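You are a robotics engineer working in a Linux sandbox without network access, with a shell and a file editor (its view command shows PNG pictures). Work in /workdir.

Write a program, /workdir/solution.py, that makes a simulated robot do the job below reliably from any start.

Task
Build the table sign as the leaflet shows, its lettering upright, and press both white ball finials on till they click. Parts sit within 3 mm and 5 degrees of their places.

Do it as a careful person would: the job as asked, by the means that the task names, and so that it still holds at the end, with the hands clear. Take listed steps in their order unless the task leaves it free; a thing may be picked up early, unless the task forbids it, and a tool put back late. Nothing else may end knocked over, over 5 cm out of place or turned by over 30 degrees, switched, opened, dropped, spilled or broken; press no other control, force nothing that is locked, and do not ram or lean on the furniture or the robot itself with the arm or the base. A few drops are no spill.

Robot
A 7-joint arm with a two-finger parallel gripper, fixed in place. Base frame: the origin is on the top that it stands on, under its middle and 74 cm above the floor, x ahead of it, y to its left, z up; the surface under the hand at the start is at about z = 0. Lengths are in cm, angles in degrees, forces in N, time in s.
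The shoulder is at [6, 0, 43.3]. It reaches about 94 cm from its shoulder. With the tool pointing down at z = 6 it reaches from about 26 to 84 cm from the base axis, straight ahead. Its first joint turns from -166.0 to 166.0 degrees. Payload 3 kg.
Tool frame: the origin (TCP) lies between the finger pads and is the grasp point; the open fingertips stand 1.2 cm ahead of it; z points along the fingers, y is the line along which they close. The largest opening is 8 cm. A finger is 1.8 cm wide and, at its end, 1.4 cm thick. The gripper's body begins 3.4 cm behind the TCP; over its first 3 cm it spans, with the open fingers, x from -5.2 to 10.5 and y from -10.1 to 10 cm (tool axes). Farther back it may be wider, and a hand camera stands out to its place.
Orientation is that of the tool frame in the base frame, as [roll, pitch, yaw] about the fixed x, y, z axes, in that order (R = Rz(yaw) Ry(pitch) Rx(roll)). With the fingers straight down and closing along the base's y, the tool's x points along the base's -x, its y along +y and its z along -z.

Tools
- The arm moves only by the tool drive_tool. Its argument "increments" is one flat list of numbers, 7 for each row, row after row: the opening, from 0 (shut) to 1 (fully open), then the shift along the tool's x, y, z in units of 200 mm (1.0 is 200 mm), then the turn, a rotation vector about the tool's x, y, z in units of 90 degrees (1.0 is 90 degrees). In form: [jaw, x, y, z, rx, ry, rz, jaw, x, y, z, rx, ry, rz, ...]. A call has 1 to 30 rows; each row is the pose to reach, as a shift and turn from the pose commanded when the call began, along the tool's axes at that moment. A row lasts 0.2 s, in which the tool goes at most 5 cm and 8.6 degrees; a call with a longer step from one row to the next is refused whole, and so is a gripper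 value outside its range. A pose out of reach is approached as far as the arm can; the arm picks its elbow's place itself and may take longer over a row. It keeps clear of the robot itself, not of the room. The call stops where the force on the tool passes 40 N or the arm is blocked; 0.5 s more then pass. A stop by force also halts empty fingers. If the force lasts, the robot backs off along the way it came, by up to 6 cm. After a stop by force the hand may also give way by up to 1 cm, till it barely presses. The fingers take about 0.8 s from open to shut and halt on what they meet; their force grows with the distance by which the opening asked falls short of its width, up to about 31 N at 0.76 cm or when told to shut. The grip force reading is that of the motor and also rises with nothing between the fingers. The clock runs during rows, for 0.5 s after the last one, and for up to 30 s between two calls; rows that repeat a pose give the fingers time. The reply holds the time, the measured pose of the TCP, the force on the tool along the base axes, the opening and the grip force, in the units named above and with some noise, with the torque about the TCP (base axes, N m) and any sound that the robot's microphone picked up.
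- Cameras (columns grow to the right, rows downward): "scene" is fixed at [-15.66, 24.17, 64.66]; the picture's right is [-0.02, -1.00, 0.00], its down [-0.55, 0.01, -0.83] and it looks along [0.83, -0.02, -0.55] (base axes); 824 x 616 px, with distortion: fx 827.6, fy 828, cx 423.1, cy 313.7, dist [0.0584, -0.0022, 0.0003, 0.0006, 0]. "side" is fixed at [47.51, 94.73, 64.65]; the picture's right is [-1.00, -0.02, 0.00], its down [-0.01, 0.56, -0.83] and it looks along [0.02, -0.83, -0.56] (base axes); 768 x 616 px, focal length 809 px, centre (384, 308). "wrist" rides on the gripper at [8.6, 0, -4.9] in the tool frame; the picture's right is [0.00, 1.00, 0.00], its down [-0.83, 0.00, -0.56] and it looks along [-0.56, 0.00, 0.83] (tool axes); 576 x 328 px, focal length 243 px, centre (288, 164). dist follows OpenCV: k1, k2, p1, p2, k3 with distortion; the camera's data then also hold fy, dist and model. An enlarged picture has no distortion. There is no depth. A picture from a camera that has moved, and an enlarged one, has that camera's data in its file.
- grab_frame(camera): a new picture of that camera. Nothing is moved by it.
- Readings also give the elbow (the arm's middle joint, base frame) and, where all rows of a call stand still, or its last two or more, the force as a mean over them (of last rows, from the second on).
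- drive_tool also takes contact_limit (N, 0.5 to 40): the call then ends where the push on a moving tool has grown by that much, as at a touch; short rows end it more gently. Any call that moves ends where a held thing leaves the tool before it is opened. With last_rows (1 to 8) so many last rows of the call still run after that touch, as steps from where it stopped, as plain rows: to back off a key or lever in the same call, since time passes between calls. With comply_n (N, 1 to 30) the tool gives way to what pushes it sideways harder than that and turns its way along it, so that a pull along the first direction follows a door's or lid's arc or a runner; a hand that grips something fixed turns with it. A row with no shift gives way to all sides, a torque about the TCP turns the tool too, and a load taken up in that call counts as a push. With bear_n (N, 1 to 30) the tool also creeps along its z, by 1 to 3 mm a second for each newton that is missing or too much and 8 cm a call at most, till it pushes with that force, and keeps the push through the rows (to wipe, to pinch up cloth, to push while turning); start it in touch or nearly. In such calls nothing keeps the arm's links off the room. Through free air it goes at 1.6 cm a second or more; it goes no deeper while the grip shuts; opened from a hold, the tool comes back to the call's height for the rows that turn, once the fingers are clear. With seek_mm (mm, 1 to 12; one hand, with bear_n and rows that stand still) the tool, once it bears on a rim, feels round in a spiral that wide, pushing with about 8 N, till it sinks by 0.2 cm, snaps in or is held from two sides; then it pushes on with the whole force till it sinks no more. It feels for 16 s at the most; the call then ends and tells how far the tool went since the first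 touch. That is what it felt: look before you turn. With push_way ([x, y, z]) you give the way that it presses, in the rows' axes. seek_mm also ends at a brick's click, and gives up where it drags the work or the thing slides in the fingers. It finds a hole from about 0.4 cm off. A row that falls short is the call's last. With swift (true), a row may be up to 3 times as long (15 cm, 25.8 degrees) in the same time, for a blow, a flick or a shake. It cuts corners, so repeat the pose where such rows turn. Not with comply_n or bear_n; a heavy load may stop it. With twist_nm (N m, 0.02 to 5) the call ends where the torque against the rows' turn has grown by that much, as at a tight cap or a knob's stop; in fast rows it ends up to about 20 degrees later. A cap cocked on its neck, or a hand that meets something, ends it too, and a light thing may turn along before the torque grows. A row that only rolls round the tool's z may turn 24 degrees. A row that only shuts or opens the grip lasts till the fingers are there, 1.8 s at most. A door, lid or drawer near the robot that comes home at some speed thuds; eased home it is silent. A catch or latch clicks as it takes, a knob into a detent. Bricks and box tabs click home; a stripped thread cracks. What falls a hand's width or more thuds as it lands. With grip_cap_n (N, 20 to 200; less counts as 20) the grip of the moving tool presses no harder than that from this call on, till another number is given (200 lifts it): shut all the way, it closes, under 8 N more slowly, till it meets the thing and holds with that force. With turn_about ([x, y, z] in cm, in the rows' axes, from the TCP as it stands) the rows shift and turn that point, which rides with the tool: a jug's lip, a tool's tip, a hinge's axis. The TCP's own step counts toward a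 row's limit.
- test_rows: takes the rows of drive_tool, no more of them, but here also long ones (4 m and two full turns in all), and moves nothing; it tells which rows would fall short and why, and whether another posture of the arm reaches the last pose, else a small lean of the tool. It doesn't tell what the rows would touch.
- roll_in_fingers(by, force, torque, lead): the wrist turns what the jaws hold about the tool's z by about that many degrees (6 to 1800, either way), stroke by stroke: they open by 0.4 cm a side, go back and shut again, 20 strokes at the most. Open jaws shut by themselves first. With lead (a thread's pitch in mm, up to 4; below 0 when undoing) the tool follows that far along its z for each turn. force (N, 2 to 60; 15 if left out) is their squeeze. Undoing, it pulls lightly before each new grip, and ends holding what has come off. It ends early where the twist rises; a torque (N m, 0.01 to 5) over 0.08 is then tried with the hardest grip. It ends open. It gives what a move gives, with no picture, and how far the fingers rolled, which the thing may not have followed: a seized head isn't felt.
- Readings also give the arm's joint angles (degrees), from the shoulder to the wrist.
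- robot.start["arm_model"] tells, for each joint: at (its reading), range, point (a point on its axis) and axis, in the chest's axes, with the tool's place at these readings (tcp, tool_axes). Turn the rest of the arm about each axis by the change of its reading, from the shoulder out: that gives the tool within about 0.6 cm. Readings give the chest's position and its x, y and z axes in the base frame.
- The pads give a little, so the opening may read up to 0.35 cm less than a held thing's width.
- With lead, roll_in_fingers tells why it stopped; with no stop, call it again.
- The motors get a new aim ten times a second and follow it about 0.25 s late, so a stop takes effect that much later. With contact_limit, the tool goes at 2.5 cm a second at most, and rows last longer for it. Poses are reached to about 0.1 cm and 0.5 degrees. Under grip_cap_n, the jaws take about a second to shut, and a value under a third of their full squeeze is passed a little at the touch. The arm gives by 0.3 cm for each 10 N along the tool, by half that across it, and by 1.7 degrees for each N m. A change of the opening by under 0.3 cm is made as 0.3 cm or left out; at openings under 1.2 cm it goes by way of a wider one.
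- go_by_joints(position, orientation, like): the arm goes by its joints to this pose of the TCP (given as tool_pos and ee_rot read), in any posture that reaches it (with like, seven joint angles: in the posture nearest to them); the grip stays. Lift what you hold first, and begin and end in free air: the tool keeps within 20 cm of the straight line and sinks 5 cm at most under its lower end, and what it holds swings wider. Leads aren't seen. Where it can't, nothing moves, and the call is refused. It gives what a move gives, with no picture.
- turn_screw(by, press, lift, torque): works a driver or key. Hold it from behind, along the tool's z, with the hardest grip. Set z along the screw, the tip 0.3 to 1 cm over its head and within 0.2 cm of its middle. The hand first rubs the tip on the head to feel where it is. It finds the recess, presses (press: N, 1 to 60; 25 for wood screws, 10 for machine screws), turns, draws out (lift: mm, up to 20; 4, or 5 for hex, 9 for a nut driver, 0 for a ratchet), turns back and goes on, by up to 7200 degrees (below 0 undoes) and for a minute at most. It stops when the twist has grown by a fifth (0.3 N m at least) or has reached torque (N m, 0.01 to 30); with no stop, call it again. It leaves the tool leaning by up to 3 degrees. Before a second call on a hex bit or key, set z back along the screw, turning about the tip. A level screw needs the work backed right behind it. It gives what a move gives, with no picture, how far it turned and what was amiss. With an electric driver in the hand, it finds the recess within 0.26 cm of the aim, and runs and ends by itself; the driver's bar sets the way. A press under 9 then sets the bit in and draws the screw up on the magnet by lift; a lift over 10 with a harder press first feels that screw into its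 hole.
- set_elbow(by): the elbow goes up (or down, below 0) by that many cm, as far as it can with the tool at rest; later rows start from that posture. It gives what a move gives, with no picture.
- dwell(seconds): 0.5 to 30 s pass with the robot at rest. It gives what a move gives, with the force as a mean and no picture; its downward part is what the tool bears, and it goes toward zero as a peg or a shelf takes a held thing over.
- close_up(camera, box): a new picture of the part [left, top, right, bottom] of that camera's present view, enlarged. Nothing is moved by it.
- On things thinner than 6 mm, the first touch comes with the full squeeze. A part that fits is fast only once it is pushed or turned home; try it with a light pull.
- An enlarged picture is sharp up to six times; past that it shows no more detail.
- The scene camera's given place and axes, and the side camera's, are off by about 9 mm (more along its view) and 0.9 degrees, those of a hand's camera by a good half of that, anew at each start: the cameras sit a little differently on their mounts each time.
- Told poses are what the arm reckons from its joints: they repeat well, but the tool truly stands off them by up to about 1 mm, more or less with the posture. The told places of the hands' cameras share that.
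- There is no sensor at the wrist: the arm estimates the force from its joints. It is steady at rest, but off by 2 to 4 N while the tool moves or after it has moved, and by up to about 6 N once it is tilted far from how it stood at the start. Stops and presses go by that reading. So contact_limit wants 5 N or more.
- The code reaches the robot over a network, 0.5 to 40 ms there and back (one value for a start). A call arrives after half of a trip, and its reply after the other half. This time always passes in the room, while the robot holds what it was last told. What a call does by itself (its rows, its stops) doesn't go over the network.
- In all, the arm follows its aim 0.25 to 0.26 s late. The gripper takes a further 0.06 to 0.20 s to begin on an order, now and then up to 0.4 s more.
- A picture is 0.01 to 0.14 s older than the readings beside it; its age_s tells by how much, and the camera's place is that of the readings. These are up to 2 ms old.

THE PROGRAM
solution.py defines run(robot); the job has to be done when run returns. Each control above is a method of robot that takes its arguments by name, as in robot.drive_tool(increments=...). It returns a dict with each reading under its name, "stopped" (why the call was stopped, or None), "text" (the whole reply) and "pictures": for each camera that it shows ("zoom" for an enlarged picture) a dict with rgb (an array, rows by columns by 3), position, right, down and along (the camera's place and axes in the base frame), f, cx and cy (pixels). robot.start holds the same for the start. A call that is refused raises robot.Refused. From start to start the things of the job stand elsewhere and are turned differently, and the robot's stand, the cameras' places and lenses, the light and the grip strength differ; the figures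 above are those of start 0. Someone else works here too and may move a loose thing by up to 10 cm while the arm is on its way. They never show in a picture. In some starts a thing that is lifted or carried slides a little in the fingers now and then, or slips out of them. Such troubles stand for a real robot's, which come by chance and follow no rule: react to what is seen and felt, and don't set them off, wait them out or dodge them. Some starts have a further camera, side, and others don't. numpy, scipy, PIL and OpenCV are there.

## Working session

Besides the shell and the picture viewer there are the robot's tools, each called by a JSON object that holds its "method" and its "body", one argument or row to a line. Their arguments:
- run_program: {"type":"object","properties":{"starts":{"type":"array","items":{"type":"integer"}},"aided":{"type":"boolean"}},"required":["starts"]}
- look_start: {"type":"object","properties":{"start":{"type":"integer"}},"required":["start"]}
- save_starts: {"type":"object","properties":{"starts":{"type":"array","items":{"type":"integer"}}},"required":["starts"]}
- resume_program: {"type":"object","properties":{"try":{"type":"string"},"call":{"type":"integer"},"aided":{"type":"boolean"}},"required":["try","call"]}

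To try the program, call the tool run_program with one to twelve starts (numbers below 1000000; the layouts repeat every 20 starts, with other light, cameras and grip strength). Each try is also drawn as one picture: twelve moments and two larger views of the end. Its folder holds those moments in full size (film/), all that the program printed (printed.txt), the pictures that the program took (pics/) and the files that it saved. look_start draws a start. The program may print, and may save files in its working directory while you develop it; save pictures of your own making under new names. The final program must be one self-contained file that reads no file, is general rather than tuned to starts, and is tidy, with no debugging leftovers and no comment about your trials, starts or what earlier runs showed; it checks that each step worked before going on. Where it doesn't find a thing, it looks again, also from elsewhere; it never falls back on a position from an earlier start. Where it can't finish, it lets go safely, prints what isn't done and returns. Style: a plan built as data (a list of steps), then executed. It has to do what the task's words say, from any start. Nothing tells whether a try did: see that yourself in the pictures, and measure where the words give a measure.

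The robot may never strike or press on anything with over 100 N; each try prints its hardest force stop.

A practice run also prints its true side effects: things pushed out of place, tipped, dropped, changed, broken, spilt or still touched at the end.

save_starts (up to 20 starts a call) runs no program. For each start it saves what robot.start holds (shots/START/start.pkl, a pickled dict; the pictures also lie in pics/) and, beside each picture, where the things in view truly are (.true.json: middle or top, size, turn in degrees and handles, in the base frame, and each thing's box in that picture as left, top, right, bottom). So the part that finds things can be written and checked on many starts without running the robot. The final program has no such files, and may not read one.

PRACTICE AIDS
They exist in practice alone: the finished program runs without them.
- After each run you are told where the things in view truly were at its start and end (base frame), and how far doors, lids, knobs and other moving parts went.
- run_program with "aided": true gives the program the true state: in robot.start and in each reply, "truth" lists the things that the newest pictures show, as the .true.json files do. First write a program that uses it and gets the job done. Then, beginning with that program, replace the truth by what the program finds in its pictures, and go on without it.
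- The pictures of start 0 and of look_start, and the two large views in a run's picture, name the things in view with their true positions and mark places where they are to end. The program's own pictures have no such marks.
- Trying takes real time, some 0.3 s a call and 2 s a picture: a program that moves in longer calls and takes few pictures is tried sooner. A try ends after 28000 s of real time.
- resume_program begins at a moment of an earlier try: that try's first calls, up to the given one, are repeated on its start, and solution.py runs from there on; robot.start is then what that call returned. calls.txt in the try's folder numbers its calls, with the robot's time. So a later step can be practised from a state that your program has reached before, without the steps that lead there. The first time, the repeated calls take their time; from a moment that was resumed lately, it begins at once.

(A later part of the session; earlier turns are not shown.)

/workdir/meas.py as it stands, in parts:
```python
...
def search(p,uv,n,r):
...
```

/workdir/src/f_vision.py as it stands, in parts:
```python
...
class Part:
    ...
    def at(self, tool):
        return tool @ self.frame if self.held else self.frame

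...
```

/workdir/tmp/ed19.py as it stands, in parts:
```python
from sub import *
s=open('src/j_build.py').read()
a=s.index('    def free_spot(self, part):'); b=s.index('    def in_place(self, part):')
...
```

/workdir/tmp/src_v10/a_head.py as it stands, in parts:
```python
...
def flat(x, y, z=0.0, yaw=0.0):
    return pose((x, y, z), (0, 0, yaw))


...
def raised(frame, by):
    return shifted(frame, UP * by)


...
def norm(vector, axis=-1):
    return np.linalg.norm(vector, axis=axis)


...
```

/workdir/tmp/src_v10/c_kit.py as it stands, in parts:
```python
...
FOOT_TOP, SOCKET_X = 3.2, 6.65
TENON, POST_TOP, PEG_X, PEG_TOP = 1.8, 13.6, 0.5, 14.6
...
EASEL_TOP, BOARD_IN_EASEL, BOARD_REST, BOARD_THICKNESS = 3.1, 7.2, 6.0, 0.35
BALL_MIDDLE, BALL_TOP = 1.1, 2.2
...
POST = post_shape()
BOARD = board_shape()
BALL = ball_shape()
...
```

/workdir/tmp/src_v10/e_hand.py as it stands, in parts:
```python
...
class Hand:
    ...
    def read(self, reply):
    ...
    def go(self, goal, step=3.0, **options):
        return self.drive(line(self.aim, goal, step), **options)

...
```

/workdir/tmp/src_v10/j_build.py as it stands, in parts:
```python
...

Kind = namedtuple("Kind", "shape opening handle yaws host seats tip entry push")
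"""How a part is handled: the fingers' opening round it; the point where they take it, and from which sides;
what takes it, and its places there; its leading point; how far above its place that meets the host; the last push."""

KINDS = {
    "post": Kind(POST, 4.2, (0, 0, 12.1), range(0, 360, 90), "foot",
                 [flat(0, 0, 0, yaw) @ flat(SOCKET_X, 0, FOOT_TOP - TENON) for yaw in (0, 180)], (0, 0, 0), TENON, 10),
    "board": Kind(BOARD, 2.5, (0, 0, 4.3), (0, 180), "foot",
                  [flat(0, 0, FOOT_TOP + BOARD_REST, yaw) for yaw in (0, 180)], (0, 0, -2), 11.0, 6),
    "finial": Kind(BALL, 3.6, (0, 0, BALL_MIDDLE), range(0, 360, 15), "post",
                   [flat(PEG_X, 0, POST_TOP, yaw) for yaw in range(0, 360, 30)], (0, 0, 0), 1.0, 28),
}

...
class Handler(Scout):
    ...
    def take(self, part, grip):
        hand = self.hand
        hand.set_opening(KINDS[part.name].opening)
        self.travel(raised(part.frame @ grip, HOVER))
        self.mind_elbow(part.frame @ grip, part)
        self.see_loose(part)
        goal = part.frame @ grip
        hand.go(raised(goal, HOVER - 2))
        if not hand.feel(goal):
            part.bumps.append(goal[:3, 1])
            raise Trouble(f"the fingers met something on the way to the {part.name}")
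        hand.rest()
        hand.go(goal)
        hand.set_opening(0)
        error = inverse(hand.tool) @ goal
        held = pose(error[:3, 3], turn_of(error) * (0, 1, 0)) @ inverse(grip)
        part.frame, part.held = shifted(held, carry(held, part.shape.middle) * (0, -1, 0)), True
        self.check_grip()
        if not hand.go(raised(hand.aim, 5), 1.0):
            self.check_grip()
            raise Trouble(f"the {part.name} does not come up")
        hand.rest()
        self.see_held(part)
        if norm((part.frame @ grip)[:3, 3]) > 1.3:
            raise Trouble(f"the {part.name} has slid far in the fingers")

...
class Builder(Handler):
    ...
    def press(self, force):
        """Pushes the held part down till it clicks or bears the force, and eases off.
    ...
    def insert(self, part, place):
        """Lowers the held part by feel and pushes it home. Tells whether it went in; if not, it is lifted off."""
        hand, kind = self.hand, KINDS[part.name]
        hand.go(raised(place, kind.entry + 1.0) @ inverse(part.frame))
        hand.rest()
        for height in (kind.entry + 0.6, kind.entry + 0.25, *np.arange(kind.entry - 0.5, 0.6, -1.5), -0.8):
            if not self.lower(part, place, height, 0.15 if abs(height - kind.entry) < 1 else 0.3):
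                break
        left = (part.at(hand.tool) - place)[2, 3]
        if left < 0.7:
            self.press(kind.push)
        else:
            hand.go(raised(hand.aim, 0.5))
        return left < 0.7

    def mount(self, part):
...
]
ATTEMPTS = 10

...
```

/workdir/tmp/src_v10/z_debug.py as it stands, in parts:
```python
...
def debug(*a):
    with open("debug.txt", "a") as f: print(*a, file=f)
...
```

```bash
cd /workdir && cat > tmp/bz2.py <<'EOF'
import glob,re,numpy as np
rows=[]
for f in sorted(glob.glob('runs/0[2-5]*/debug.txt')):
    L=[l for l in open(f).read().split('\n') if not l.startswith('   t')]
    acc=np.zeros(3); first=False; q=[]
    for l in L:
        if l.startswith("fit ['board']  q"): acc=np.zeros(3); first=True
        m=re.match(r"fit \['board'\] held q ([\d.]+) \[([^\]]*)\] \[[^\]]*\] -> \(\[([^\]]*)\]",l)
        if m:
            acc=acc+np.array(m[2].split(),float); p=np.array(m[3].split(','),float); q.append(float(m[1]))
        if l.startswith('TRUTH') and q:
            t=re.search(r"'board', \[([^\]]*)\]",l)
            err=(p[2]-float(t[1].split(',')[2])) if t else np.nan
            rows.append((f.split('/')[1],first,acc.copy(),err,q)); first=False; q=[]; acc=np.zeros(3)
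print(len(rows))
small=[r for r in rows if abs(r[2][2])<0.25 and not abs(r[3])>0.4]
print('small',len(small),np.percentile([abs(r[2][2]) for r in small],[50,90,99]))
for r in rows:
    if not(abs(r[2][2])<0.25 and not abs(r[3])>0.4): print(r[0],r[1],r[2].round(2),round(r[3],2),r[4])
EOF
python3 tmp/bz2.py; cat tmp/slips.py | head -30
```

```text
322
small 293 [0.02   0.08   0.1724]
022_start15 True [-0.02  0.02  0.55] 1.54 [0.76]
029_start228 True [-0.12 -0.06  1.02] nan [0.83]
029_start228 False [-0.35  0.07  0.88] nan [0.95]
036_start505 True [ 0.11  0.06 -0.53] nan [0.81]
036_start505 False [-0.07 -0.06  0.33] nan [0.91]
036_start511 True [ 0.11 -0.01 -0.46] nan [0.89]
038_start530 True [ 0.15  0.04 -0.35] nan [0.79]
039_start506 True [ 0.31 -0.08  1.88] 1.47 [0.61, 0.77, 0.82]
042_start541 False [ 0.16 -0.02 -0.64] nan [0.93]
042_start550 True [-0.49  0.01  2.18] nan [0.89]
045_start560 True [ 0.15 -0.06  1.34] nan [0.52, 0.69, 0.75]
047_start570 True [-0.42  0.    2.31] nan [0.85]
047_start580 True [ 0.09  0.02 -0.44] nan [0.89]
056_start552 True [ 0.28 -0.06  0.62] 1.04 [0.69, 0.84, 0.82]
056_start552 False [-0.26  0.03 -0.05] 1.02 [0.79]
056_start552 False [-0.13  0.   -0.15] 1.14 [0.83]
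056_start552 False [ 0.   -0.01  0.  ] 1.16 [0.87]
056_start552 False [ 0.    0.   -0.04] 1.21 [0.87]
056_start552 False [-0.01  0.    0.02] 1.2 [0.89]
056_start552 False [ 0.    0.   -0.01] 1.16 [0.9]
056_start552 False [ 0.02 -0.01 -0.09] 1.29 [0.85]
056_start611 True [-0.15  0.04  0.8 ] 1.27 [0.8]
056_start611 False [ 0.   -0.01 -0.02] 1.2 [0.87]
056_start611 False [ 0.01  0.   -0.04] 1.34 [0.88]
056_start611 False [0.04 0.   0.  ] 1.33 [0.91]
056_start611 False [-0.04 -0.01  0.  ] 1.33 [0.88]
056_start611 False [-0.03 -0.01  0.11] 1.2 [0.92]
056_start611 False [ 0.03  0.02 -0.14] 1.32 [0.9]
056_start611 False [-0.06 -0.01  0.27] 1.08 [0.88]
import glob,re
for f in sorted(glob.glob('runs/0[0-9][0-9]_*/debug.txt')):
    if f[5:8] not in ('028','029','036','038','042','045','047'): continue
    L=open(f).read().splitlines(); name=''
    ok='Not done' not in open(f.replace('debug','printed')).read()
    for i,l in enumerate(L):
        if l.startswith('best grip'): name=l.split()[2]
        if l.startswith('room for'): name='finial'
        if 'held thing left' in l or (l.startswith('TROUBLE') and ('slid' in l or 'come up' in l)):
            m=re.match(r'   t ([\d.]+) p (\[.*?\])',l)
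            ex=next((x for x in L[i:] if x.startswith('EXAMINED') and float(x.split()[3])>0.6),'')
            print(f[5:17],'ok ' if ok else 'BAD',name,m[2] if m else l[8:45],'|',ex[9:62])
```

```bash
cd /workdir && cat sub.py | head -20 && cp -r src tmp/src_v11 && cat > tmp/ed24.py <<'EOF'
import re
f='src/j_build.py'
s=open(f).read()
def sub(a,b):
    global s
    assert s.count(a)==1,(a,s.count(a))
    s=s.replace(a,b)
sub('''Kind = namedtuple("Kind", "shape opening handle yaws host seats tip entry push")
"""How a part is handled: the fingers' opening round it; the point where they take it, and from which sides;
what takes it, and its places there; its leading point; how far above its place that meets the host; the last push."""
''','''Kind = namedtuple("Kind", "shape opening handle yaws slide host seats tip entry short push")
"""How a part is handled: the fingers' opening round it; the point where they take it, and from which sides;
how far it may slide in them; what takes it, and its places there; its leading point; how far above its place that
meets the host; how far short of its place it may seem to stop; the last push.

The wrist camera sees the board edge-on and tells its depth in the fingers poorly, so that is left to touch.
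"""
''')
sub('''    "post": Kind(POST, 4.2, (0, 0, 12.1), range(0, 360, 90), "foot",
                 [flat(0, 0, 0, yaw) @ flat(SOCKET_X, 0, FOOT_TOP - TENON) for yaw in (0, 180)], (0, 0, 0), TENON, 10),
    "board": Kind(BOARD, 2.5, (0, 0, 4.3), (0, 180), "foot",
                  [flat(0, 0, FOOT_TOP + BOARD_REST, yaw) for yaw in (0, 180)], (0, 0, -2), 11.0, 6),
    "finial": Kind(BALL, 3.6, (0, 0, BALL_MIDDLE), range(0, 360, 15), "post",
                   [flat(PEG_X, 0, POST_TOP, yaw) for yaw in range(0, 360, 30)], (0, 0, 0), 1.0, 28),
''','''    "post": Kind(POST, opening=4.2, handle=(0, 0, 12.1), yaws=range(0, 360, 90), slide=1.3, host="foot",
                 seats=[flat(0, 0, 0, yaw) @ flat(SOCKET_X, 0, FOOT_TOP - TENON) for yaw in (0, 180)],
                 tip=(0, 0, 0), entry=TENON, short=0.7, push=10),
    "board": Kind(BOARD, opening=2.5, handle=(0, 0, 4.3), yaws=(0, 180), slide=3.5, host="foot",
                  seats=[flat(0, 0, FOOT_TOP + BOARD_REST, yaw) for yaw in (0, 180)],
                  tip=(0, 0, -2), entry=11.0, short=2.2, push=6),
    "finial": Kind(BALL, opening=3.6, handle=(0, 0, BALL_MIDDLE), yaws=range(0, 360, 15), slide=1.3, host="post",
                   seats=[flat(PEG_X, 0, POST_TOP, yaw) for yaw in range(0, 360, 30)],
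                   tip=(0, 0, 0), entry=1.0, short=0.7, push=28),
''')
sub('''norm((part.frame @ grip)[:3, 3]) > 1.3:''','''norm((part.frame @ grip)[:3, 3]) > KINDS[part.name].slide:''')
sub('''        left = (part.at(hand.tool) - place)[2, 3]
        if left < 0.7:
            self.press(kind.push)
        else:
            hand.go(raised(hand.aim, 0.5))
        return left < 0.7
''','''        entered = (part.at(hand.tool) - place)[2, 3] < kind.short
        if entered:
            self.press(kind.push)
        else:
            hand.go(raised(hand.aim, 0.5))
        return entered
''')
sub('ATTEMPTS = 10','ATTEMPTS = 15')
open(f,'w').write(s)
EOF
python3 tmp/ed24.py && grep -n HOVER src/*.py | head -3; cat src/h_space.py | sed -n 1,140p
```

```text
def sub(p,a,b):
    s=open(p).read(); assert s.count(a)==1,(p,a,s.count(a)); open(p,'w').write(s.replace(a,b))
def cut(p,a,b,new):
    s=open(p).read(); i=s.index(a); j=len(s) if b is None else s.index(b,i); open(p,'w').write(s[:i]+new+s[j:])
src/h_space.py:5:HOVER = 6.0
src/h_space.py:74:        above = raised(tool, HOVER)
src/j_build.py:74:        costs += 30 * space.hidden([raised(tool, HOVER) @ self.eyes.seat for tool in tools], part.middle(), part)


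# ---------------------------------------------------------------- finding room for the arm

HOVER = 6.0


def upright_tool(position, yaw, tilt=0.0):
    """Fingers down, the camera toward yaw; a tilt swings the fingers toward the camera's side."""
    return flat(*position, yaw) @ pose(turn=(180, 0, 0)) @ pose(turn=(0, tilt, 0))


def between(stops, step):
    """Postures from the first stop through all others, at most step degrees apart."""
    stops = np.array(stops, float)
    return np.vstack([np.linspace(a, b, int(np.abs(b - a).max() / step) + 2)[1:] for a, b in zip(stops, stops[1:])])


def balls_of(part):
    """A held part as balls in the tool frame."""
    points = part.shape.points[::max(1, len(part.shape.points) // 60)]
    return np.c_[carry(part.frame, points), np.full(len(points), 0.3)]


class Space:
    """Knows what stands where, and how much room a posture leaves."""

    MARGIN = 17.0

    def __init__(self, arm):
        self.arm = arm
        self.parts = [Part("plinth", PLINTH, np.eye(4)), Part("mast", MAST, np.eye(4))]
        self.sites, self.walls = [], []
        self.random, self.setbacks = np.random.default_rng(0), 0

    def standing(self):
        return [part for part in self.parts if not part.held]

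    def fence(self):
        """The lines that the arm stays within: short of known walls, and near the robot and the places of the job."""
        ring = lathe([(self.MARGIN, 0)])[:, :2]
        sites = np.vstack([self.arm.base[:2] + 0.7 * ring, *self.sites])
        return np.vstack([ConvexHull((sites[:, None] + ring).reshape(-1, 2)).equations, *self.walls])

    def widen(self):
        """Takes in the places where parts now lie, a little more of them after each setback."""
        middle = np.mean(self.sites, axis=0)
        points = [(part.home if part.held else part.frame)[:2, 3] for part in self.parts if part.name in KINDS]
        self.sites += [point + (6 - 2 * self.setbacks) * unit(middle - point) for point in points]

    def room(self, joints, opening, target=None, load=None):
        """The least gap in each posture. The fingers may touch the target."""
        tools, points, axes = self.arm.chain(joints)
        balls = hand_balls(opening) if load is None else np.vstack([hand_balls(opening), balls_of(load)])
        centres = np.einsum("nij,bj->nbi", tools[:, :3, :3], balls[:, :3]) + tools[:, None, :3, 3]
        forearm = [(0, 0), (0.25, 0), (0.5, 0), (0, 6), (0.2, 5)]
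        links = [points[:, 4] + share * (points[:, 3] - points[:, 4]) + bow * axes[:, 5] for share, bow in forearm]
        links.append(tools[:, :3, 3] - 22 * tools[:, :3, 2])
        centres = np.concatenate([centres, np.stack(links, axis=1)], axis=1)
        radii = np.r_[balls[:, 3], np.full(len(links), 7.7)]
        bulky = np.r_[(balls[:, 2] < -4) & (balls[:, 3] > 1), np.ones(len(links), bool)]
        fence = self.fence()
        gaps = np.minimum(centres[..., 2], -(centres[..., :2] @ fence[:, :2].T + fence[:, 2]).max(-1)) - radii
        if target is not None:
            gaps[:, ~bulky] = np.inf
        for part in self.standing():
            local = carry(inverse(part.frame), centres)
            near = (norm(local - part.shape.middle) - radii < part.shape.radius + 4) & (bulky | (part is not target))
            gaps[near] = np.minimum(gaps[near], part.shape.distance(local[near]) - (near * radii)[near])
        return gaps.min(1)

    def descent(self, tool):
        """The poses on the way down to a low pose."""
        above = raised(tool, HOVER)
        return [*self.arm.lifts(above, above[2, 3] + 14)[1::-1], above, tool]

    def chance(self, count):
        """Small random costs after setbacks, so that a way that failed is not chosen again and again."""
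        return self.random.uniform(0, 3 * self.setbacks, count)

    def costs(self, tools, opening, target=None):
        """A cost for each of some short runs of tool poses. After setbacks, tighter ones count as feasible."""
        total, joints = np.zeros(len(tools)), None
        for poses in np.swapaxes(tools, 0, 1):
            joints, miss = self.arm.solve(poses, joints)
            cost = self.arm.strain(joints, miss)
            fine = cost < 1000
            gap = self.room(joints[fine], opening, target) if fine.any() else np.zeros(0)
            cost[fine] += 8 * np.maximum(1 - gap / 3, 0) ** 2 + np.where(gap < 0.25 - 0.07 * self.setbacks, 500, 0)
            total = np.maximum(total, cost)
        return total + self.chance(len(total))

    def hidden(self, cameras, point, target=None):
        """From which of the camera poses other things hide the point."""
        others = [part for part in self.standing() if part is not target]
        return blocked(point, np.array(cameras)[:, :3, 3], others)

    def ascent(self, joints, tool, height):
        """Postures that take the tool up to the height."""
        lifts = self.arm.lifts(tool, height)
        return [joints, *(self.arm.solve(lifts, joints)[0] if lifts else ())]

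    def chord(self, one, two):
        """Postures between two others that keep the tool on a straight line."""
        joints = np.linspace(one, two, 5)
        tools = self.arm.chain(joints)[0]
        tools[:, :3, 3] = np.linspace(tools[0, :3, 3], tools[-1, :3, 3], 5)
        return list(self.arm.solve(tools, joints)[0][1:-1])

    def route(self, start, tool, goal, opening, load):
        """Postures that lead from start over everything in between, and those that then lead down to the goal."""
        end, _ = self.arm.solve([goal])
        hang = 1.5 if load is None else max(1.5, tool[2, 3] - lowest(load.at(tool), load.shape.corners))
        near = norm(goal[:2, 3] - tool[:2, 3]) < 4 and np.abs(end[0] - start).max() < 60
        best = None
        for level, straight in itertools.product(([0] if near else []) + [20, 25, 30, 36], (False, True)):
            out, back = self.ascent(start, tool, level + hang), self.ascent(end[0], goal, level + hang)
            stops = out + (self.chord(out[-1], back[-1]) if straight else [])
            gaps = self.room(np.vstack([start, between(stops + back[::-1], 2)]), opening, load=load)
            lack = min(2.5, gaps[0] - 0.3, gaps[-1] - 0.3) - gaps.min()
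            if best is None or lack < best[0]:
                best = lack, gaps.min(), (stops + back[-1:], back[-1:] + back[::-1])
            if lack <= 0:
                break
        debug("route level", level, "lack %.1f gap %.1f" % best[:2], end.round().tolist())  # DEBUG
        return best[2] if best[0] <= 0 or best[1] >= 0.5 else None


def thinned(path, step):
    """Keeps poses of a dense path about a step apart, closer together in turns and at both ends."""
    moves = [inverse(a) @ b for a, b in zip(path, path[1:])]
    lengths = [max(norm(move[:3, 3]) / step, norm(turn_of(move)) / 6.8) for move in moves]
    marks = np.r_[0, np.cumsum(lengths) + 1e-6 * np.arange(1, len(path))]
    count = int(np.ceil(marks[-1])) + 2
    speeds = np.minimum(1, 0.4 * np.minimum(np.arange(1, count + 1), np.arange(count, 0, -1)))
    poses = []
    for index in np.interp(np.cumsum(speeds) / speeds.sum() * marks[-1], marks, np.arange(len(path))):
        k = min(int(index), len(path) - 2)
        poses.append(path[k] @ pose(moves[k][:3, 3] * (index - k), turn_of(moves[k]) * (index - k)))
    return poses
```

```bash
cd /workdir && python3 final.py && cp solution.py tmp/final_v3.py && cp -r src tmp/src_v12 && wc -l solution.py
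```

```text
once: ['run']
1883 lines; longest 120 over120 0
1883 solution.py
```

{"method": "run_program", "body": {
  "starts": [612,613,614,615,616,617,618,619,620,621,622,623]
}}

```text
start 612: the program ran to its end; ended at 1148 s after 645 calls; force stops 0; side effects: none; picture: runs/057_start612/film.png
truly, at the start (base frame, cm): terrazzo sign foot middle [8.1, 58.8, 1.6], turned 175.0 degrees; grooved post middle [15.3, 72.5, 8.0], turned 0.0 degrees; grooved post middle [21.7, 72.5, 8.0], turned 0.0 degrees; treats chalkboard middle [27.5, 37.0, 7.2], turned -90.0 degrees; white ball finial middle [38.3, 27.7, 1.1], turned -143.0 degrees; white ball finial middle [28.4, 64.8, 1.1], turned -31.0 degrees; pink letter block middle [20.3, 14.0, 1.5], turned -90.0 degrees; yellow letter block middle [13.5, 14.5, 1.5], turned 0.0 degrees; red letter block middle [20.7, 8.0, 1.5], turned 90.0 degrees
truly, at the end (base frame, cm): terrazzo sign foot middle [8.1, 58.8, 1.6], turned 175.0 degrees; grooved post middle [1.5, 59.4, 8.7], turned 175.0 degrees; grooved post middle [14.8, 58.3, 8.7], turned -5.0 degrees; treats chalkboard middle [8.2, 58.8, 9.2], turned 176.0 degrees; white ball finial middle [1.0, 59.4, 16.1], turned -155.0 degrees; white ball finial middle [15.3, 58.2, 16.1], turned 143.0 degrees; leaflet middle [49.5, 60.7, 13.3], turned -94.0 degrees
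Setback while trying to put the second finial on: the finial is not in the fingers.
Setback while trying to put the second finial on: the finial is not in the fingers.
The sign is built.

start 613: the program ran to its end; ended at 525 s after 325 calls; force stops 0; side effects: none; picture: runs/057_start613/film.png
truly, at the start (base frame, cm): terrazzo sign foot middle [20.3, 46.2, 1.6], turned 81.0 degrees; grooved post middle [15.3, 72.5, 8.0], turned 0.0 degrees; grooved post middle [21.7, 72.5, 8.0], turned 0.0 degrees; treats chalkboard middle [27.5, 37.0, 7.2], turned -90.0 degrees; white ball finial middle [21.3, 67.1, 1.1], turned 154.0 degrees; white ball finial middle [6.2, 55.1, 1.1], turned -136.0 degrees; leaflet middle [44.6, 70.3, 13.3], turned -80.0 degrees
truly, at the end (base frame, cm): terrazzo sign foot middle [20.3, 46.2, 1.6], turned 81.0 degrees; grooved post middle [21.3, 52.8, 8.7], turned 81.0 degrees; grooved post middle [19.3, 39.6, 8.7], turned -98.0 degrees; treats chalkboard middle [20.3, 46.2, 9.2], turned 82.0 degrees; white ball finial middle [19.2, 39.1, 16.1], turned 151.0 degrees; white ball finial middle [21.4, 53.3, 16.1], turned -143.0 degrees
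The sign is built.

start 614: the program ran to its end; ended at 548 s after 325 calls; force stops 0; side effects: none; picture: runs/057_start614/film.png
truly, at the start (base frame, cm): terrazzo sign foot middle [13.2, 44.3, 1.6], turned -160.0 degrees; grooved post middle [15.3, 77.5, 8.0], turned 0.0 degrees; grooved post middle [21.7, 77.5, 8.0], turned 0.0 degrees; treats chalkboard middle [27.5, 42.0, 7.2], turned -90.0 degrees; white ball finial middle [10.3, 80.2, 1.1], turned -124.0 degrees; white ball finial middle [1.4, 54.8, 1.1], turned 15.0 degrees; yellow letter block middle [13.5, 19.5, 1.5], turned 0.0 degrees; pink letter block middle [20.3, 19.0, 1.5], turned -90.0 degrees; purple letter block middle [14.0, 13.2, 1.5], turned -90.0 degrees; red letter block middle [20.7, 13.0, 1.5], turned 90.0 degrees
truly, at the end (base frame, cm): terrazzo sign foot middle [13.2, 44.3, 1.6], turned -160.0 degrees; grooved post middle [7.0, 42.1, 8.7], turned -159.0 degrees; grooved post middle [19.5, 46.6, 8.7], turned 20.0 degrees; treats chalkboard middle [13.2, 44.3, 9.2], turned -160.0 degrees; white ball finial middle [6.5, 41.9, 16.1], turned -41.0 degrees; white ball finial middle [20.0, 46.7, 16.1], turned -55.0 degrees; yellow letter block middle [13.5, 19.5, 1.5], turned 0.0 degrees; pink letter block middle [20.3, 19.0, 1.5], turned -90.0 degrees; purple letter block middle [14.0, 13.2, 1.5], turned -90.0 degrees
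The sign is built.

start 615: the program ran to its end; ended at 535 s after 329 calls; force stops 0; side effects: none; picture: runs/057_start615/film.png
truly, at the start (base frame, cm): terrazzo sign foot middle [14.0, 46.7, 1.6], turned 175.0 degrees; grooved post middle [15.3, 62.5, 8.0], turned 0.0 degrees; grooved post middle [21.7, 62.5, 8.0], turned 0.0 degrees; treats chalkboard middle [27.5, 27.0, 7.2], turned -90.0 degrees; white ball finial middle [29.1, 47.8, 1.1], turned 19.0 degrees; white ball finial middle [-0.6, 45.0, 1.1], turned -21.0 degrees; leaflet middle [47.0, 50.4, 13.3], turned -98.0 degrees; pink letter block middle [20.3, 4.0, 1.5], turned -90.0 degrees
truly, at the end (base frame, cm): terrazzo sign foot middle [14.0, 46.7, 1.6], turned 175.0 degrees; grooved post middle [7.4, 47.2, 8.7], turned 175.0 degrees; grooved post middle [20.7, 46.1, 8.7], turned -5.0 degrees; treats chalkboard middle [14.1, 46.6, 9.2], turned 176.0 degrees; white ball finial middle [6.9, 47.2, 16.1], turned 41.0 degrees; white ball finial middle [21.2, 46.1, 16.1], turned -171.0 degrees; leaflet middle [47.0, 50.4, 13.3], turned -98.0 degrees
The sign is built.

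start 616: the program ran to its end; ended at 644 s after 372 calls; force stops 0; side effects: none; picture: runs/057_start616/film.png
truly, at the start (base frame, cm): terrazzo sign foot middle [25.0, 56.6, 1.6], turned -158.0 degrees; grooved post middle [15.3, 72.5, 8.0], turned 0.0 degrees; grooved post middle [21.7, 72.5, 8.0], turned 0.0 degrees; treats chalkboard middle [27.5, 37.0, 7.2], turned -90.0 degrees; white ball finial middle [4.5, 61.0, 1.1], turned 61.0 degrees; white ball finial middle [10.1, 46.5, 1.1], turned -44.0 degrees; pink letter block middle [20.3, 14.0, 1.5], turned -90.0 degrees; yellow letter block middle [13.5, 14.5, 1.5], turned 0.0 degrees
truly, at the end (base frame, cm): terrazzo sign foot middle [25.0, 56.7, 1.6], turned -158.0 degrees; grooved post middle [31.2, 59.1, 8.7], turned 22.0 degrees; grooved post middle [18.8, 54.2, 8.7], turned -158.0 degrees; treats chalkboard middle [25.0, 56.7, 9.2], turned -158.0 degrees; white ball finial middle [18.4, 54.0, 16.1], turned -125.0 degrees; white ball finial middle [31.6, 59.3, 16.1], turned -22.0 degrees; leaflet middle [49.5, 65.4, 13.3], turned -94.0 degrees
Setback while trying to put the first finial on: the finial is not in the fingers.
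The sign is built.

start 617: the program ran to its end; ended at 551 s after 333 calls; force stops 0; side effects: none; picture: runs/057_start617/film.png
truly, at the start (base frame, cm): terrazzo sign foot middle [3.2, 58.8, 1.6], turned 86.0 degrees; grooved post middle [15.3, 72.5, 8.0], turned 0.0 degrees; grooved post middle [21.7, 72.5, 8.0], turned 0.0 degrees; treats chalkboard middle [27.5, 37.0, 7.2], turned -90.0 degrees; white ball finial middle [19.7, 40.2, 1.1], turned 32.0 degrees; white ball finial middle [13.5, 56.0, 1.1], turned 158.0 degrees; pink letter block middle [20.3, 14.0, 1.5], turned -90.0 degrees; yellow letter block middle [13.5, 14.5, 1.5], turned 0.0 degrees; red letter block middle [20.7, 8.0, 1.5], turned 90.0 degrees; leaflet middle [37.5, 69.3, 13.3], turned -89.0 degrees
truly, at the end (base frame, cm): terrazzo sign foot middle [3.2, 58.8, 1.6], turned 86.0 degrees; grooved post middle [3.6, 65.4, 8.7], turned 86.0 degrees; grooved post middle [2.7, 52.1, 8.7], turned -94.0 degrees; treats chalkboard middle [3.2, 58.9, 9.2], turned -94.0 degrees; white ball finial middle [3.7, 65.9, 16.1], turned -92.0 degrees; white ball finial middle [2.6, 51.6, 16.1], turned -145.0 degrees
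The sign is built.

start 618: the program ran to its end; ended at 541 s after 328 calls; force stops 0; side effects: none; picture: runs/057_start618/film.png
truly, at the start (base frame, cm): terrazzo sign foot middle [14.0, 51.0, 1.6], turned 19.0 degrees; grooved post middle [15.3, 67.5, 8.0], turned 0.0 degrees; grooved post middle [21.7, 67.5, 8.0], turned 0.0 degrees; treats chalkboard middle [27.5, 32.0, 7.2], turned -90.0 degrees; white ball finial middle [16.7, 37.9, 1.1], turned -175.0 degrees; white ball finial middle [21.1, 38.6, 1.1], turned 81.0 degrees; pink letter block middle [20.3, 9.0, 1.5], turned -90.0 degrees
truly, at the end (base frame, cm): terrazzo sign foot middle [14.0, 51.0, 1.6], turned 19.0 degrees; grooved post middle [7.7, 48.8, 8.7], turned -160.0 degrees; grooved post middle [20.3, 53.2, 8.7], turned 19.0 degrees; treats chalkboard middle [14.0, 51.0, 9.2], turned -161.0 degrees; white ball finial middle [7.2, 48.7, 16.1], turned -176.0 degrees; white ball finial middle [20.7, 53.3, 16.1], turned -57.0 degrees; leaflet middle [39.5, 69.9, 13.3], turned -82.0 degrees
The sign is built.

start 619: the program ran to its end; ended at 829 s after 463 calls; force stops 0; side effects: none; picture: runs/057_start619/film.png
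truly, at the start (base frame, cm): terrazzo sign foot middle [9.6, 42.2, 1.6], turned -58.0 degrees; grooved post middle [15.3, 67.5, 8.0], turned 0.0 degrees; grooved post middle [21.7, 67.5, 8.0], turned 0.0 degrees; treats chalkboard middle [27.5, 32.0, 7.2], turned -90.0 degrees; white ball finial middle [32.4, 57.4, 1.1], turned -10.0 degrees; white ball finial middle [24.0, 36.3, 1.1], turned -76.0 degrees
truly, at the end (base frame, cm): terrazzo sign foot middle [9.6, 42.2, 1.6], turned -58.0 degrees; grooved post middle [6.1, 47.8, 8.7], turned 122.0 degrees; grooved post middle [8.8, 30.7, 0.9], turned -139.0 degrees; treats chalkboard middle [27.5, 32.0, 7.2], turned -90.0 degrees; white ball finial middle [32.4, 57.4, 1.1], turned -10.0 degrees; white ball finial middle [24.0, 36.3, 1.1], turned -76.0 degrees
Setback while trying to stand the first post in the foot: the post is not in the fingers.
Setback while trying to stand the first post in the foot: the post is not in the fingers.
Setback while trying to stand the second post in the foot: the arm cannot get its elbow on top.
Setback while trying to stand the second post in the foot: the post is not in the fingers.
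Setback while trying to stand the second post in the foot: the hand has no room to move the post.
Setback while trying to stand the second post in the foot: the hand has no room to move the post.
Setback while trying to stand the second post in the foot: the hand has no room to move the post.
Setback while trying to stand the second post in the foot: the hand has no room to move the post.
Setback while trying to stand the second post in the foot: the hand has no room to move the post.
Setback while trying to stand the second post in the foot: the hand has no room to move the post.
Setback while trying to stand the second post in the foot: the hand has no room to move the post.
Setback while trying to stand the second post in the foot: the hand has no room to move the post.
Setback while trying to stand the second post in the foot: the hand has no room to move the post.
Setback while trying to stand the second post in the foot: the hand has no room to move the post.
Setback while trying to stand the second post in the foot: the hand has no room to move the post.
Setback while trying to stand the second post in the foot: the hand has no room to move the post.
Setback while trying to stand the second post in the foot: the hand has no room to move the post.
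Not done: stand the second post in the foot; slide the board down the grooves; put the first finial on; have the first finial click home; put the second finial on; have the second finial click home; check the finished sign.

start 620: the program ran to its end; ended at 520 s after 324 calls; force stops 0; side effects: none; picture: runs/057_start620/film.png
truly, at the start (base frame, cm): terrazzo sign foot middle [52.2, 25.7, 1.6], turned 105.0 degrees; grooved post middle [69.2, 40.4, 8.0], turned -45.0 degrees; grooved post middle [73.7, 35.9, 8.0], turned -45.0 degrees; treats chalkboard middle [52.7, 6.7, 7.2], turned -135.0 degrees; white ball finial middle [39.9, 17.5, 1.1], turned 147.0 degrees; white ball finial middle [67.5, 28.8, 1.1], turned 121.0 degrees; pink letter block middle [31.3, -4.5, 1.5], turned -135.0 degrees; yellow letter block middle [26.9, 0.7, 1.5], turned -45.0 degrees; leaflet middle [77.7, 8.7, 13.3], turned -132.0 degrees; red letter block middle [27.4, -9.0, 1.5], turned 45.0 degrees; purple letter block middle [22.8, -4.1, 1.5], turned -135.0 degrees
truly, at the end (base frame, cm): terrazzo sign foot middle [52.2, 25.7, 1.6], turned 105.0 degrees; grooved post middle [53.9, 19.3, 8.7], turned -75.0 degrees; grooved post middle [50.6, 32.2, 8.7], turned 104.0 degrees; treats chalkboard middle [52.2, 25.7, 9.2], turned -75.0 degrees; white ball finial middle [50.4, 32.7, 16.1], turned -173.0 degrees; white ball finial middle [54.1, 18.8, 16.1], turned -163.0 degrees; leaflet middle [77.7, 8.7, 13.3], turned -132.0 degrees
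The sign is built.

start 621: the program ran to its end; ended at 514 s after 267 calls; force stops 0; side effects: none; picture: runs/057_start621/film.png
truly, at the start (base frame, cm): terrazzo sign foot middle [54.4, 24.3, 1.6], turned 127.0 degrees; grooved post middle [62.1, 40.4, 8.0], turned -45.0 degrees; grooved post middle [66.6, 35.9, 8.0], turned -45.0 degrees; treats chalkboard middle [45.6, 6.7, 7.2], turned -135.0 degrees; white ball finial middle [45.1, 19.5, 1.1], turned -17.0 degrees; white ball finial middle [33.4, 29.9, 1.1], turned -69.0 degrees
truly, at the end (base frame, cm): terrazzo sign foot middle [54.4, 24.3, 1.6], turned 127.0 degrees; grooved post middle [60.4, 26.6, 1.1], turned 43.0 degrees; grooved post middle [58.5, 19.0, 8.7], turned -53.0 degrees; treats chalkboard middle [45.6, 6.7, 7.2], turned -135.0 degrees; white ball finial middle [45.1, 19.5, 1.1], turned -17.0 degrees; white ball finial middle [33.4, 29.9, 1.1], turned -69.0 degrees
Setback while trying to stand the second post in the foot: the post is not in the fingers.
Setback while trying to stand the second post in the foot: the post is not in the fingers.
Setback while trying to stand the second post in the foot: the hand has no room to move the post.
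Setback while trying to stand the second post in the foot: the hand has no room to move the post.
Setback while trying to stand the second post in the foot: the hand has no room to move the post.
Setback while trying to stand the second post in the foot: the hand has no room to move the post.
Setback while trying to stand the second post in the foot: the hand has no room to move the post.
Setback while trying to stand the second post in the foot: the hand has no room to move the post.
Setback while trying to stand the second post in the foot: the hand has no room to move the post.
Setback while trying to stand the second post in the foot: the hand has no room to move the post.
Setback while trying to stand the second post in the foot: the hand has no room to move the post.
Setback while trying to stand the second post in the foot: the hand has no room to move the post.
Setback while trying to stand the second post in the foot: the hand has no room to move the post.
Setback while trying to stand the second post in the foot: the hand has no room to move the post.
Setback while trying to stand the second post in the foot: the hand has no room to move the post.
Not done: stand the second post in the foot; slide the board down the grooves; put the first finial on; have the first finial click home; put the second finial on; have the second finial click home; check the finished sign.

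start 622: the program ran to its end; ended at 683 s after 423 calls; force stops 0; side effects: none; picture: runs/057_start622/film.png
truly, at the start (base frame, cm): terrazzo sign foot middle [42.1, -17.1, 1.6], turned -22.0 degrees; grooved post middle [57.5, -20.3, 8.0], turned -90.0 degrees; grooved post middle [57.5, -26.7, 8.0], turned -90.0 degrees; treats chalkboard middle [22.0, -32.5, 7.2], turned -180.0 degrees; white ball finial middle [10.9, -29.5, 1.1], turned 143.0 degrees; white ball finial middle [26.5, -10.5, 1.1], turned 149.0 degrees; leaflet middle [54.9, -50.3, 13.3], turned -170.0 degrees
truly, at the end (base frame, cm): terrazzo sign foot middle [42.1, -17.1, 1.6], turned -22.0 degrees; grooved post middle [35.9, -14.6, 8.7], turned 157.0 degrees; grooved post middle [48.2, -19.6, 8.7], turned -22.0 degrees; treats chalkboard middle [42.1, -17.1, 9.2], turned 158.0 degrees; white ball finial middle [48.7, -19.8, 16.1], turned 173.0 degrees; white ball finial middle [35.5, -14.4, 16.1], turned -174.0 degrees
The sign is built.

start 623: the program ran to its end; ended at 542 s after 323 calls; force stops 0; side effects: none; picture: runs/057_start623/film.png
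truly, at the start (base frame, cm): terrazzo sign foot middle [30.7, 64.5, 1.6], turned 93.0 degrees; grooved post middle [15.3, 67.5, 8.0], turned 0.0 degrees; grooved post middle [21.7, 67.5, 8.0], turned 0.0 degrees; treats chalkboard middle [27.5, 32.0, 7.2], turned -90.0 degrees; white ball finial middle [14.3, 40.9, 1.1], turned -5.0 degrees; white ball finial middle [22.1, 47.6, 1.1], turned -110.0 degrees
truly, at the end (base frame, cm): terrazzo sign foot middle [30.7, 64.5, 1.6], turned 93.0 degrees; grooved post middle [31.1, 57.9, 8.7], turned -86.0 degrees; grooved post middle [30.3, 71.1, 8.7], turned 93.0 degrees; treats chalkboard middle [30.7, 64.5, 9.2], turned -87.0 degrees; white ball finial middle [30.3, 71.6, 16.1], turned 177.0 degrees; white ball finial middle [31.1, 57.4, 16.1], turned -104.0 degrees; leaflet middle [49.3, 66.7, 13.3], turned -92.0 degrees
The sign is built.
```

```bash
cd /workdir; ls runs/057_start619/film runs/057_start621/film; ls runs/057_start619/pics | grep png | tail -12; ls runs/057_start621/pics | grep png | tail -12
```

```text
runs/057_start619/film:
00_0s.png
01_17s.png
02_45s.png
03_127s.png
04_160s.png
05_209s.png
06_265s.png
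07_342s.png
08_435s.png
09_537s.png
10_683s.png
11_829s.png

runs/057_start621/film:
00_0s.png
01_11s.png
02_32s.png
03_86s.png
04_138s.png
05_168s.png
06_197s.png
07_236s.png
08_293s.png
09_367s.png
10_441s.png
11_514s.png
363_zoom.png
364_zoom.png
365_zoom.png
392_zoom.png
400_zoom.png
407_zoom.png
415_wrist.png
422_wrist.png
429_wrist.png
438_zoom.png
446_zoom.png
453_zoom.png
169_zoom.png
178_zoom.png
179_zoom.png
188_zoom.png
189_zoom.png
190_zoom.png
205_wrist.png
213_wrist.png
222_wrist.png
229_zoom.png
238_zoom.png
247_zoom.png
```

View /workdir/runs/057_start619/film.png

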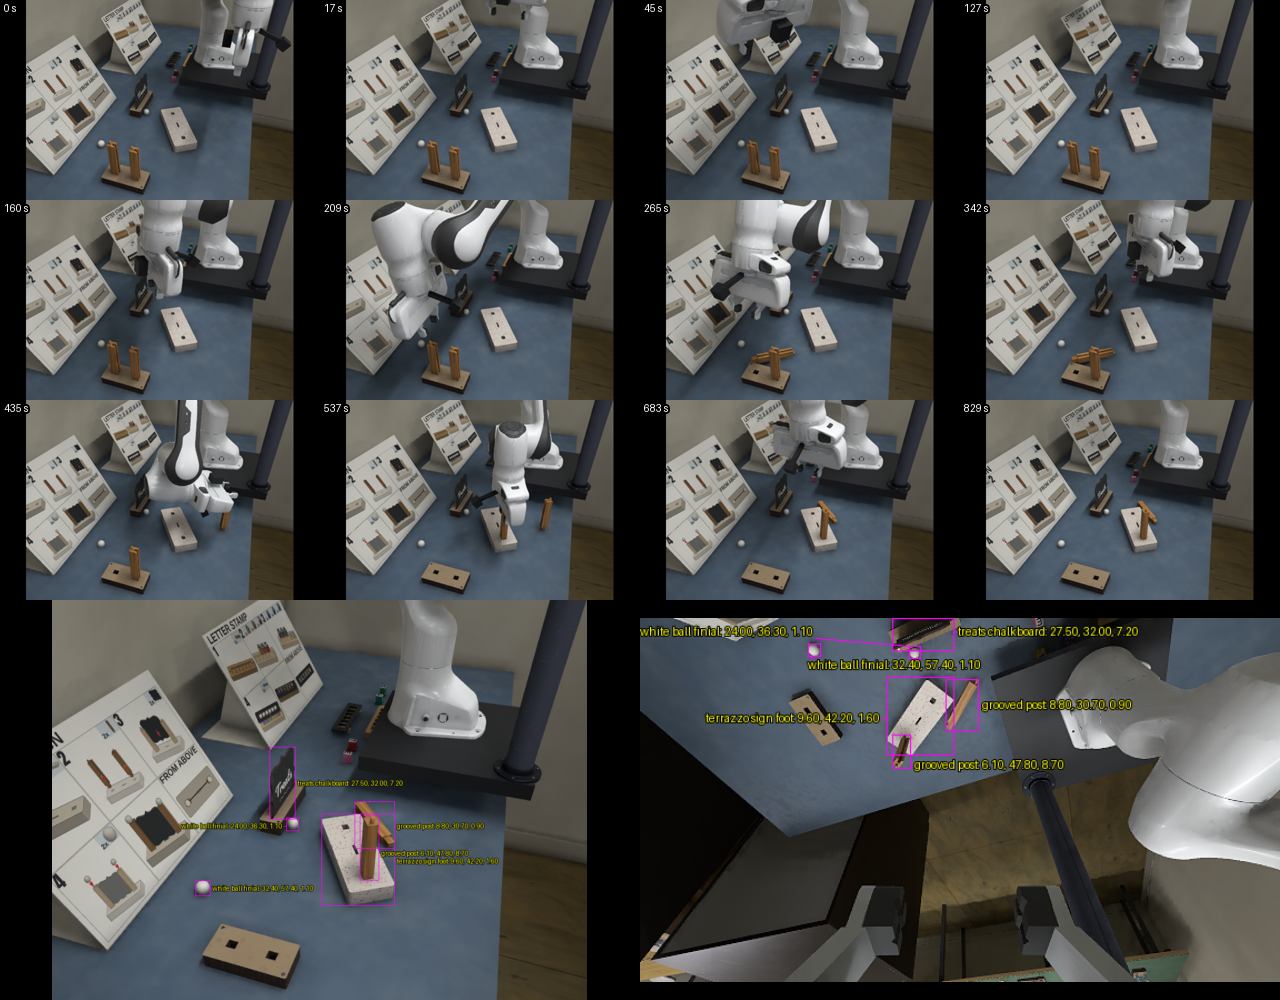

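View /workdir/runs/057_start621/film.png

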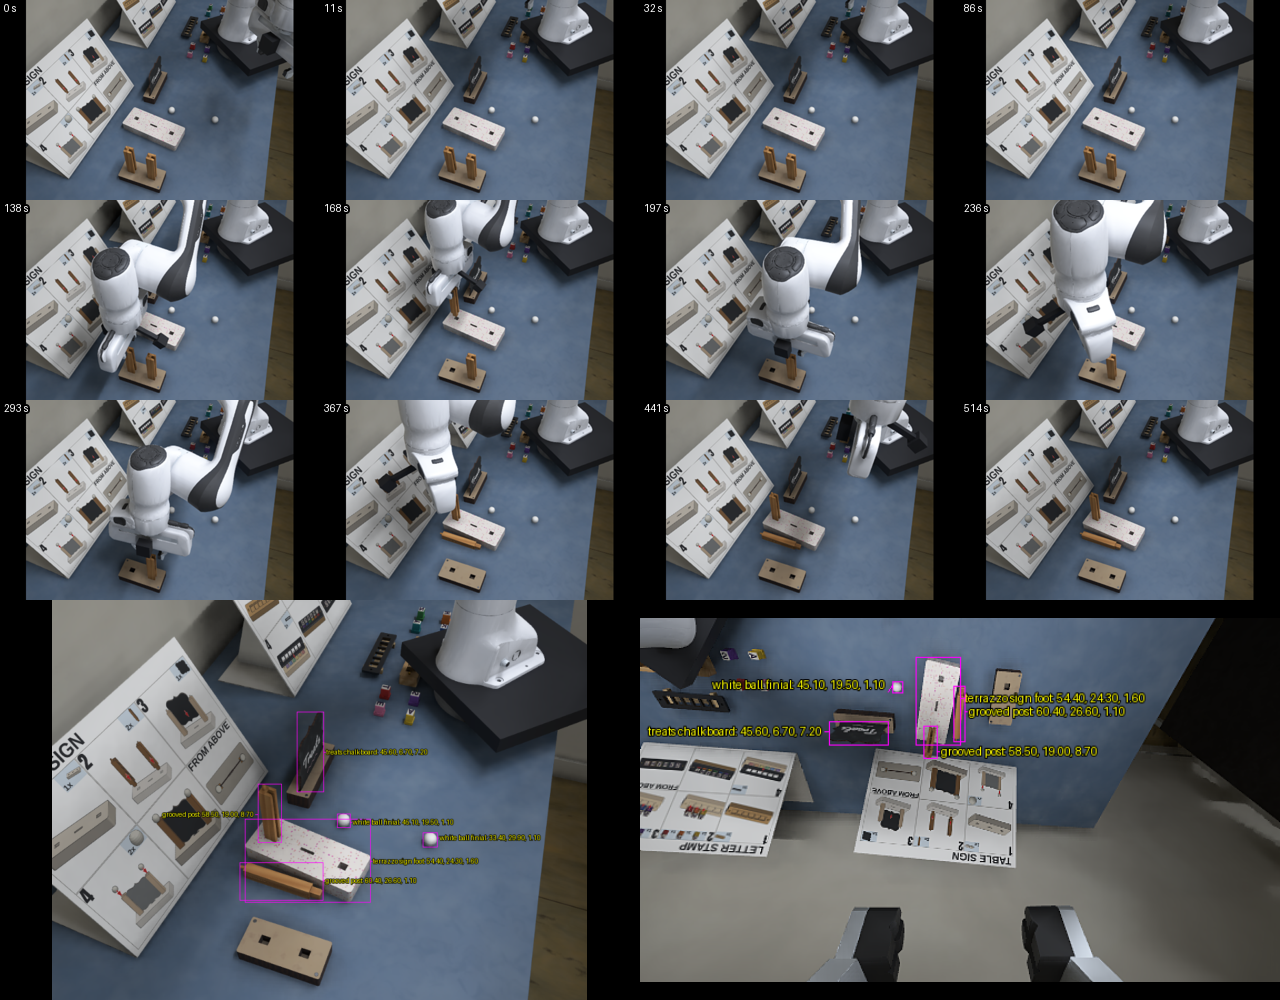

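```bash
cd /workdir && for b in 028 029 036 038 042 045 047 048 053 057; do for r in runs/${b}_start*; do if grep -q 'Not done' $r/printed.txt; then echo "$r: $(grep Setback $r/printed.txt | sed 's/.*: //' | uniq -c | tr -s ' ' | tr '\n' ';' | cut -c1-260)"; fi; done; done; echo; for b in 028 029 036 038 042 045 047 048 053 057; do echo -n "$b "; for k in post board finial; do echo -n " $k $(cat runs/${b}_start*/printed.txt | grep -c "the $k is not in the fingers")"; done; echo "  starts with drops $(grep -l 'is not in the fingers' runs/${b}_start*/printed.txt | wc -l)"; done
```

```text
runs/028_start211:  15 the post is not as it was seen.;
runs/029_start214:  10 the arm cannot get its elbow on top.;
runs/029_start222:  1 the finial is not in the fingers.; 5 there is no free way for the arm.; 2 the arm met something on its way.; 2 there is no free way for the arm.; 1 the arm met something on its way.;
runs/036_start222:  1 the post does not come up.; 9 the hand has no room to move the post.;
runs/036_start500:  1 the post is not in the fingers.; 1 the board is not in the fingers.; 9 the hand has no room to take and mount the board.;
runs/038_start536:  1 the post has slid far in the fingers.; 1 the post does not come up.; 2 the post is not in the fingers.; 6 the hand has no room to take and mount the post.;
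runs/042_start546:  1 the finial is not in the fingers.; 10 the arm met something on its way.;
runs/045_start552:  1 the finial is not in the fingers.; 9 the fingers met something on the way to the finial.;
runs/045_start556:  1 the finial is not in the fingers.; 9 the finial could not be found again.;
runs/048_start583:  1 the board has slid far in the fingers.; 1 the board is not in the fingers.; 8 the hand cannot get at the board where it lies.;
runs/048_start587:  1 the finial is not in the fingers.; 9 the finial could not be found again.;
runs/053_start602:  2 the board has slid far in the fingers.; 1 the foot is not where it was seen.; 7 the hand cannot get at the board where it lies.;
runs/053_start611:  1 the finial is not in the fingers.; 1 the finial is not where it was seen.; 1 the finial is not in the fingers.; 10 the hand has no room to move the finial.;
runs/057_start619:  2 the post is not in the fingers.; 1 the arm cannot get its elbow on top.; 1 the post is not in the fingers.; 13 the hand has no room to move the post.;
runs/057_start621:  2 the post is not in the fingers.; 13 the hand has no room to move the post.;

028  post 0 board 0 finial 1  starts with drops 1
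029  post 2 board 0 finial 1  starts with drops 2
036  post 2 board 1 finial 6  starts with drops 4
038  post 2 board 0 finial 0  starts with drops 1
042  post 3 board 0 finial 3  starts with drops 4
045  post 3 board 0 finial 3  starts with drops 5
047  post 5 board 0 finial 0  starts with drops 3
048  post 1 board 1 finial 1  starts with drops 3
053  post 2 board 0 finial 3  starts with drops 2
057  post 5 board 0 finial 3  starts with drops 4
```

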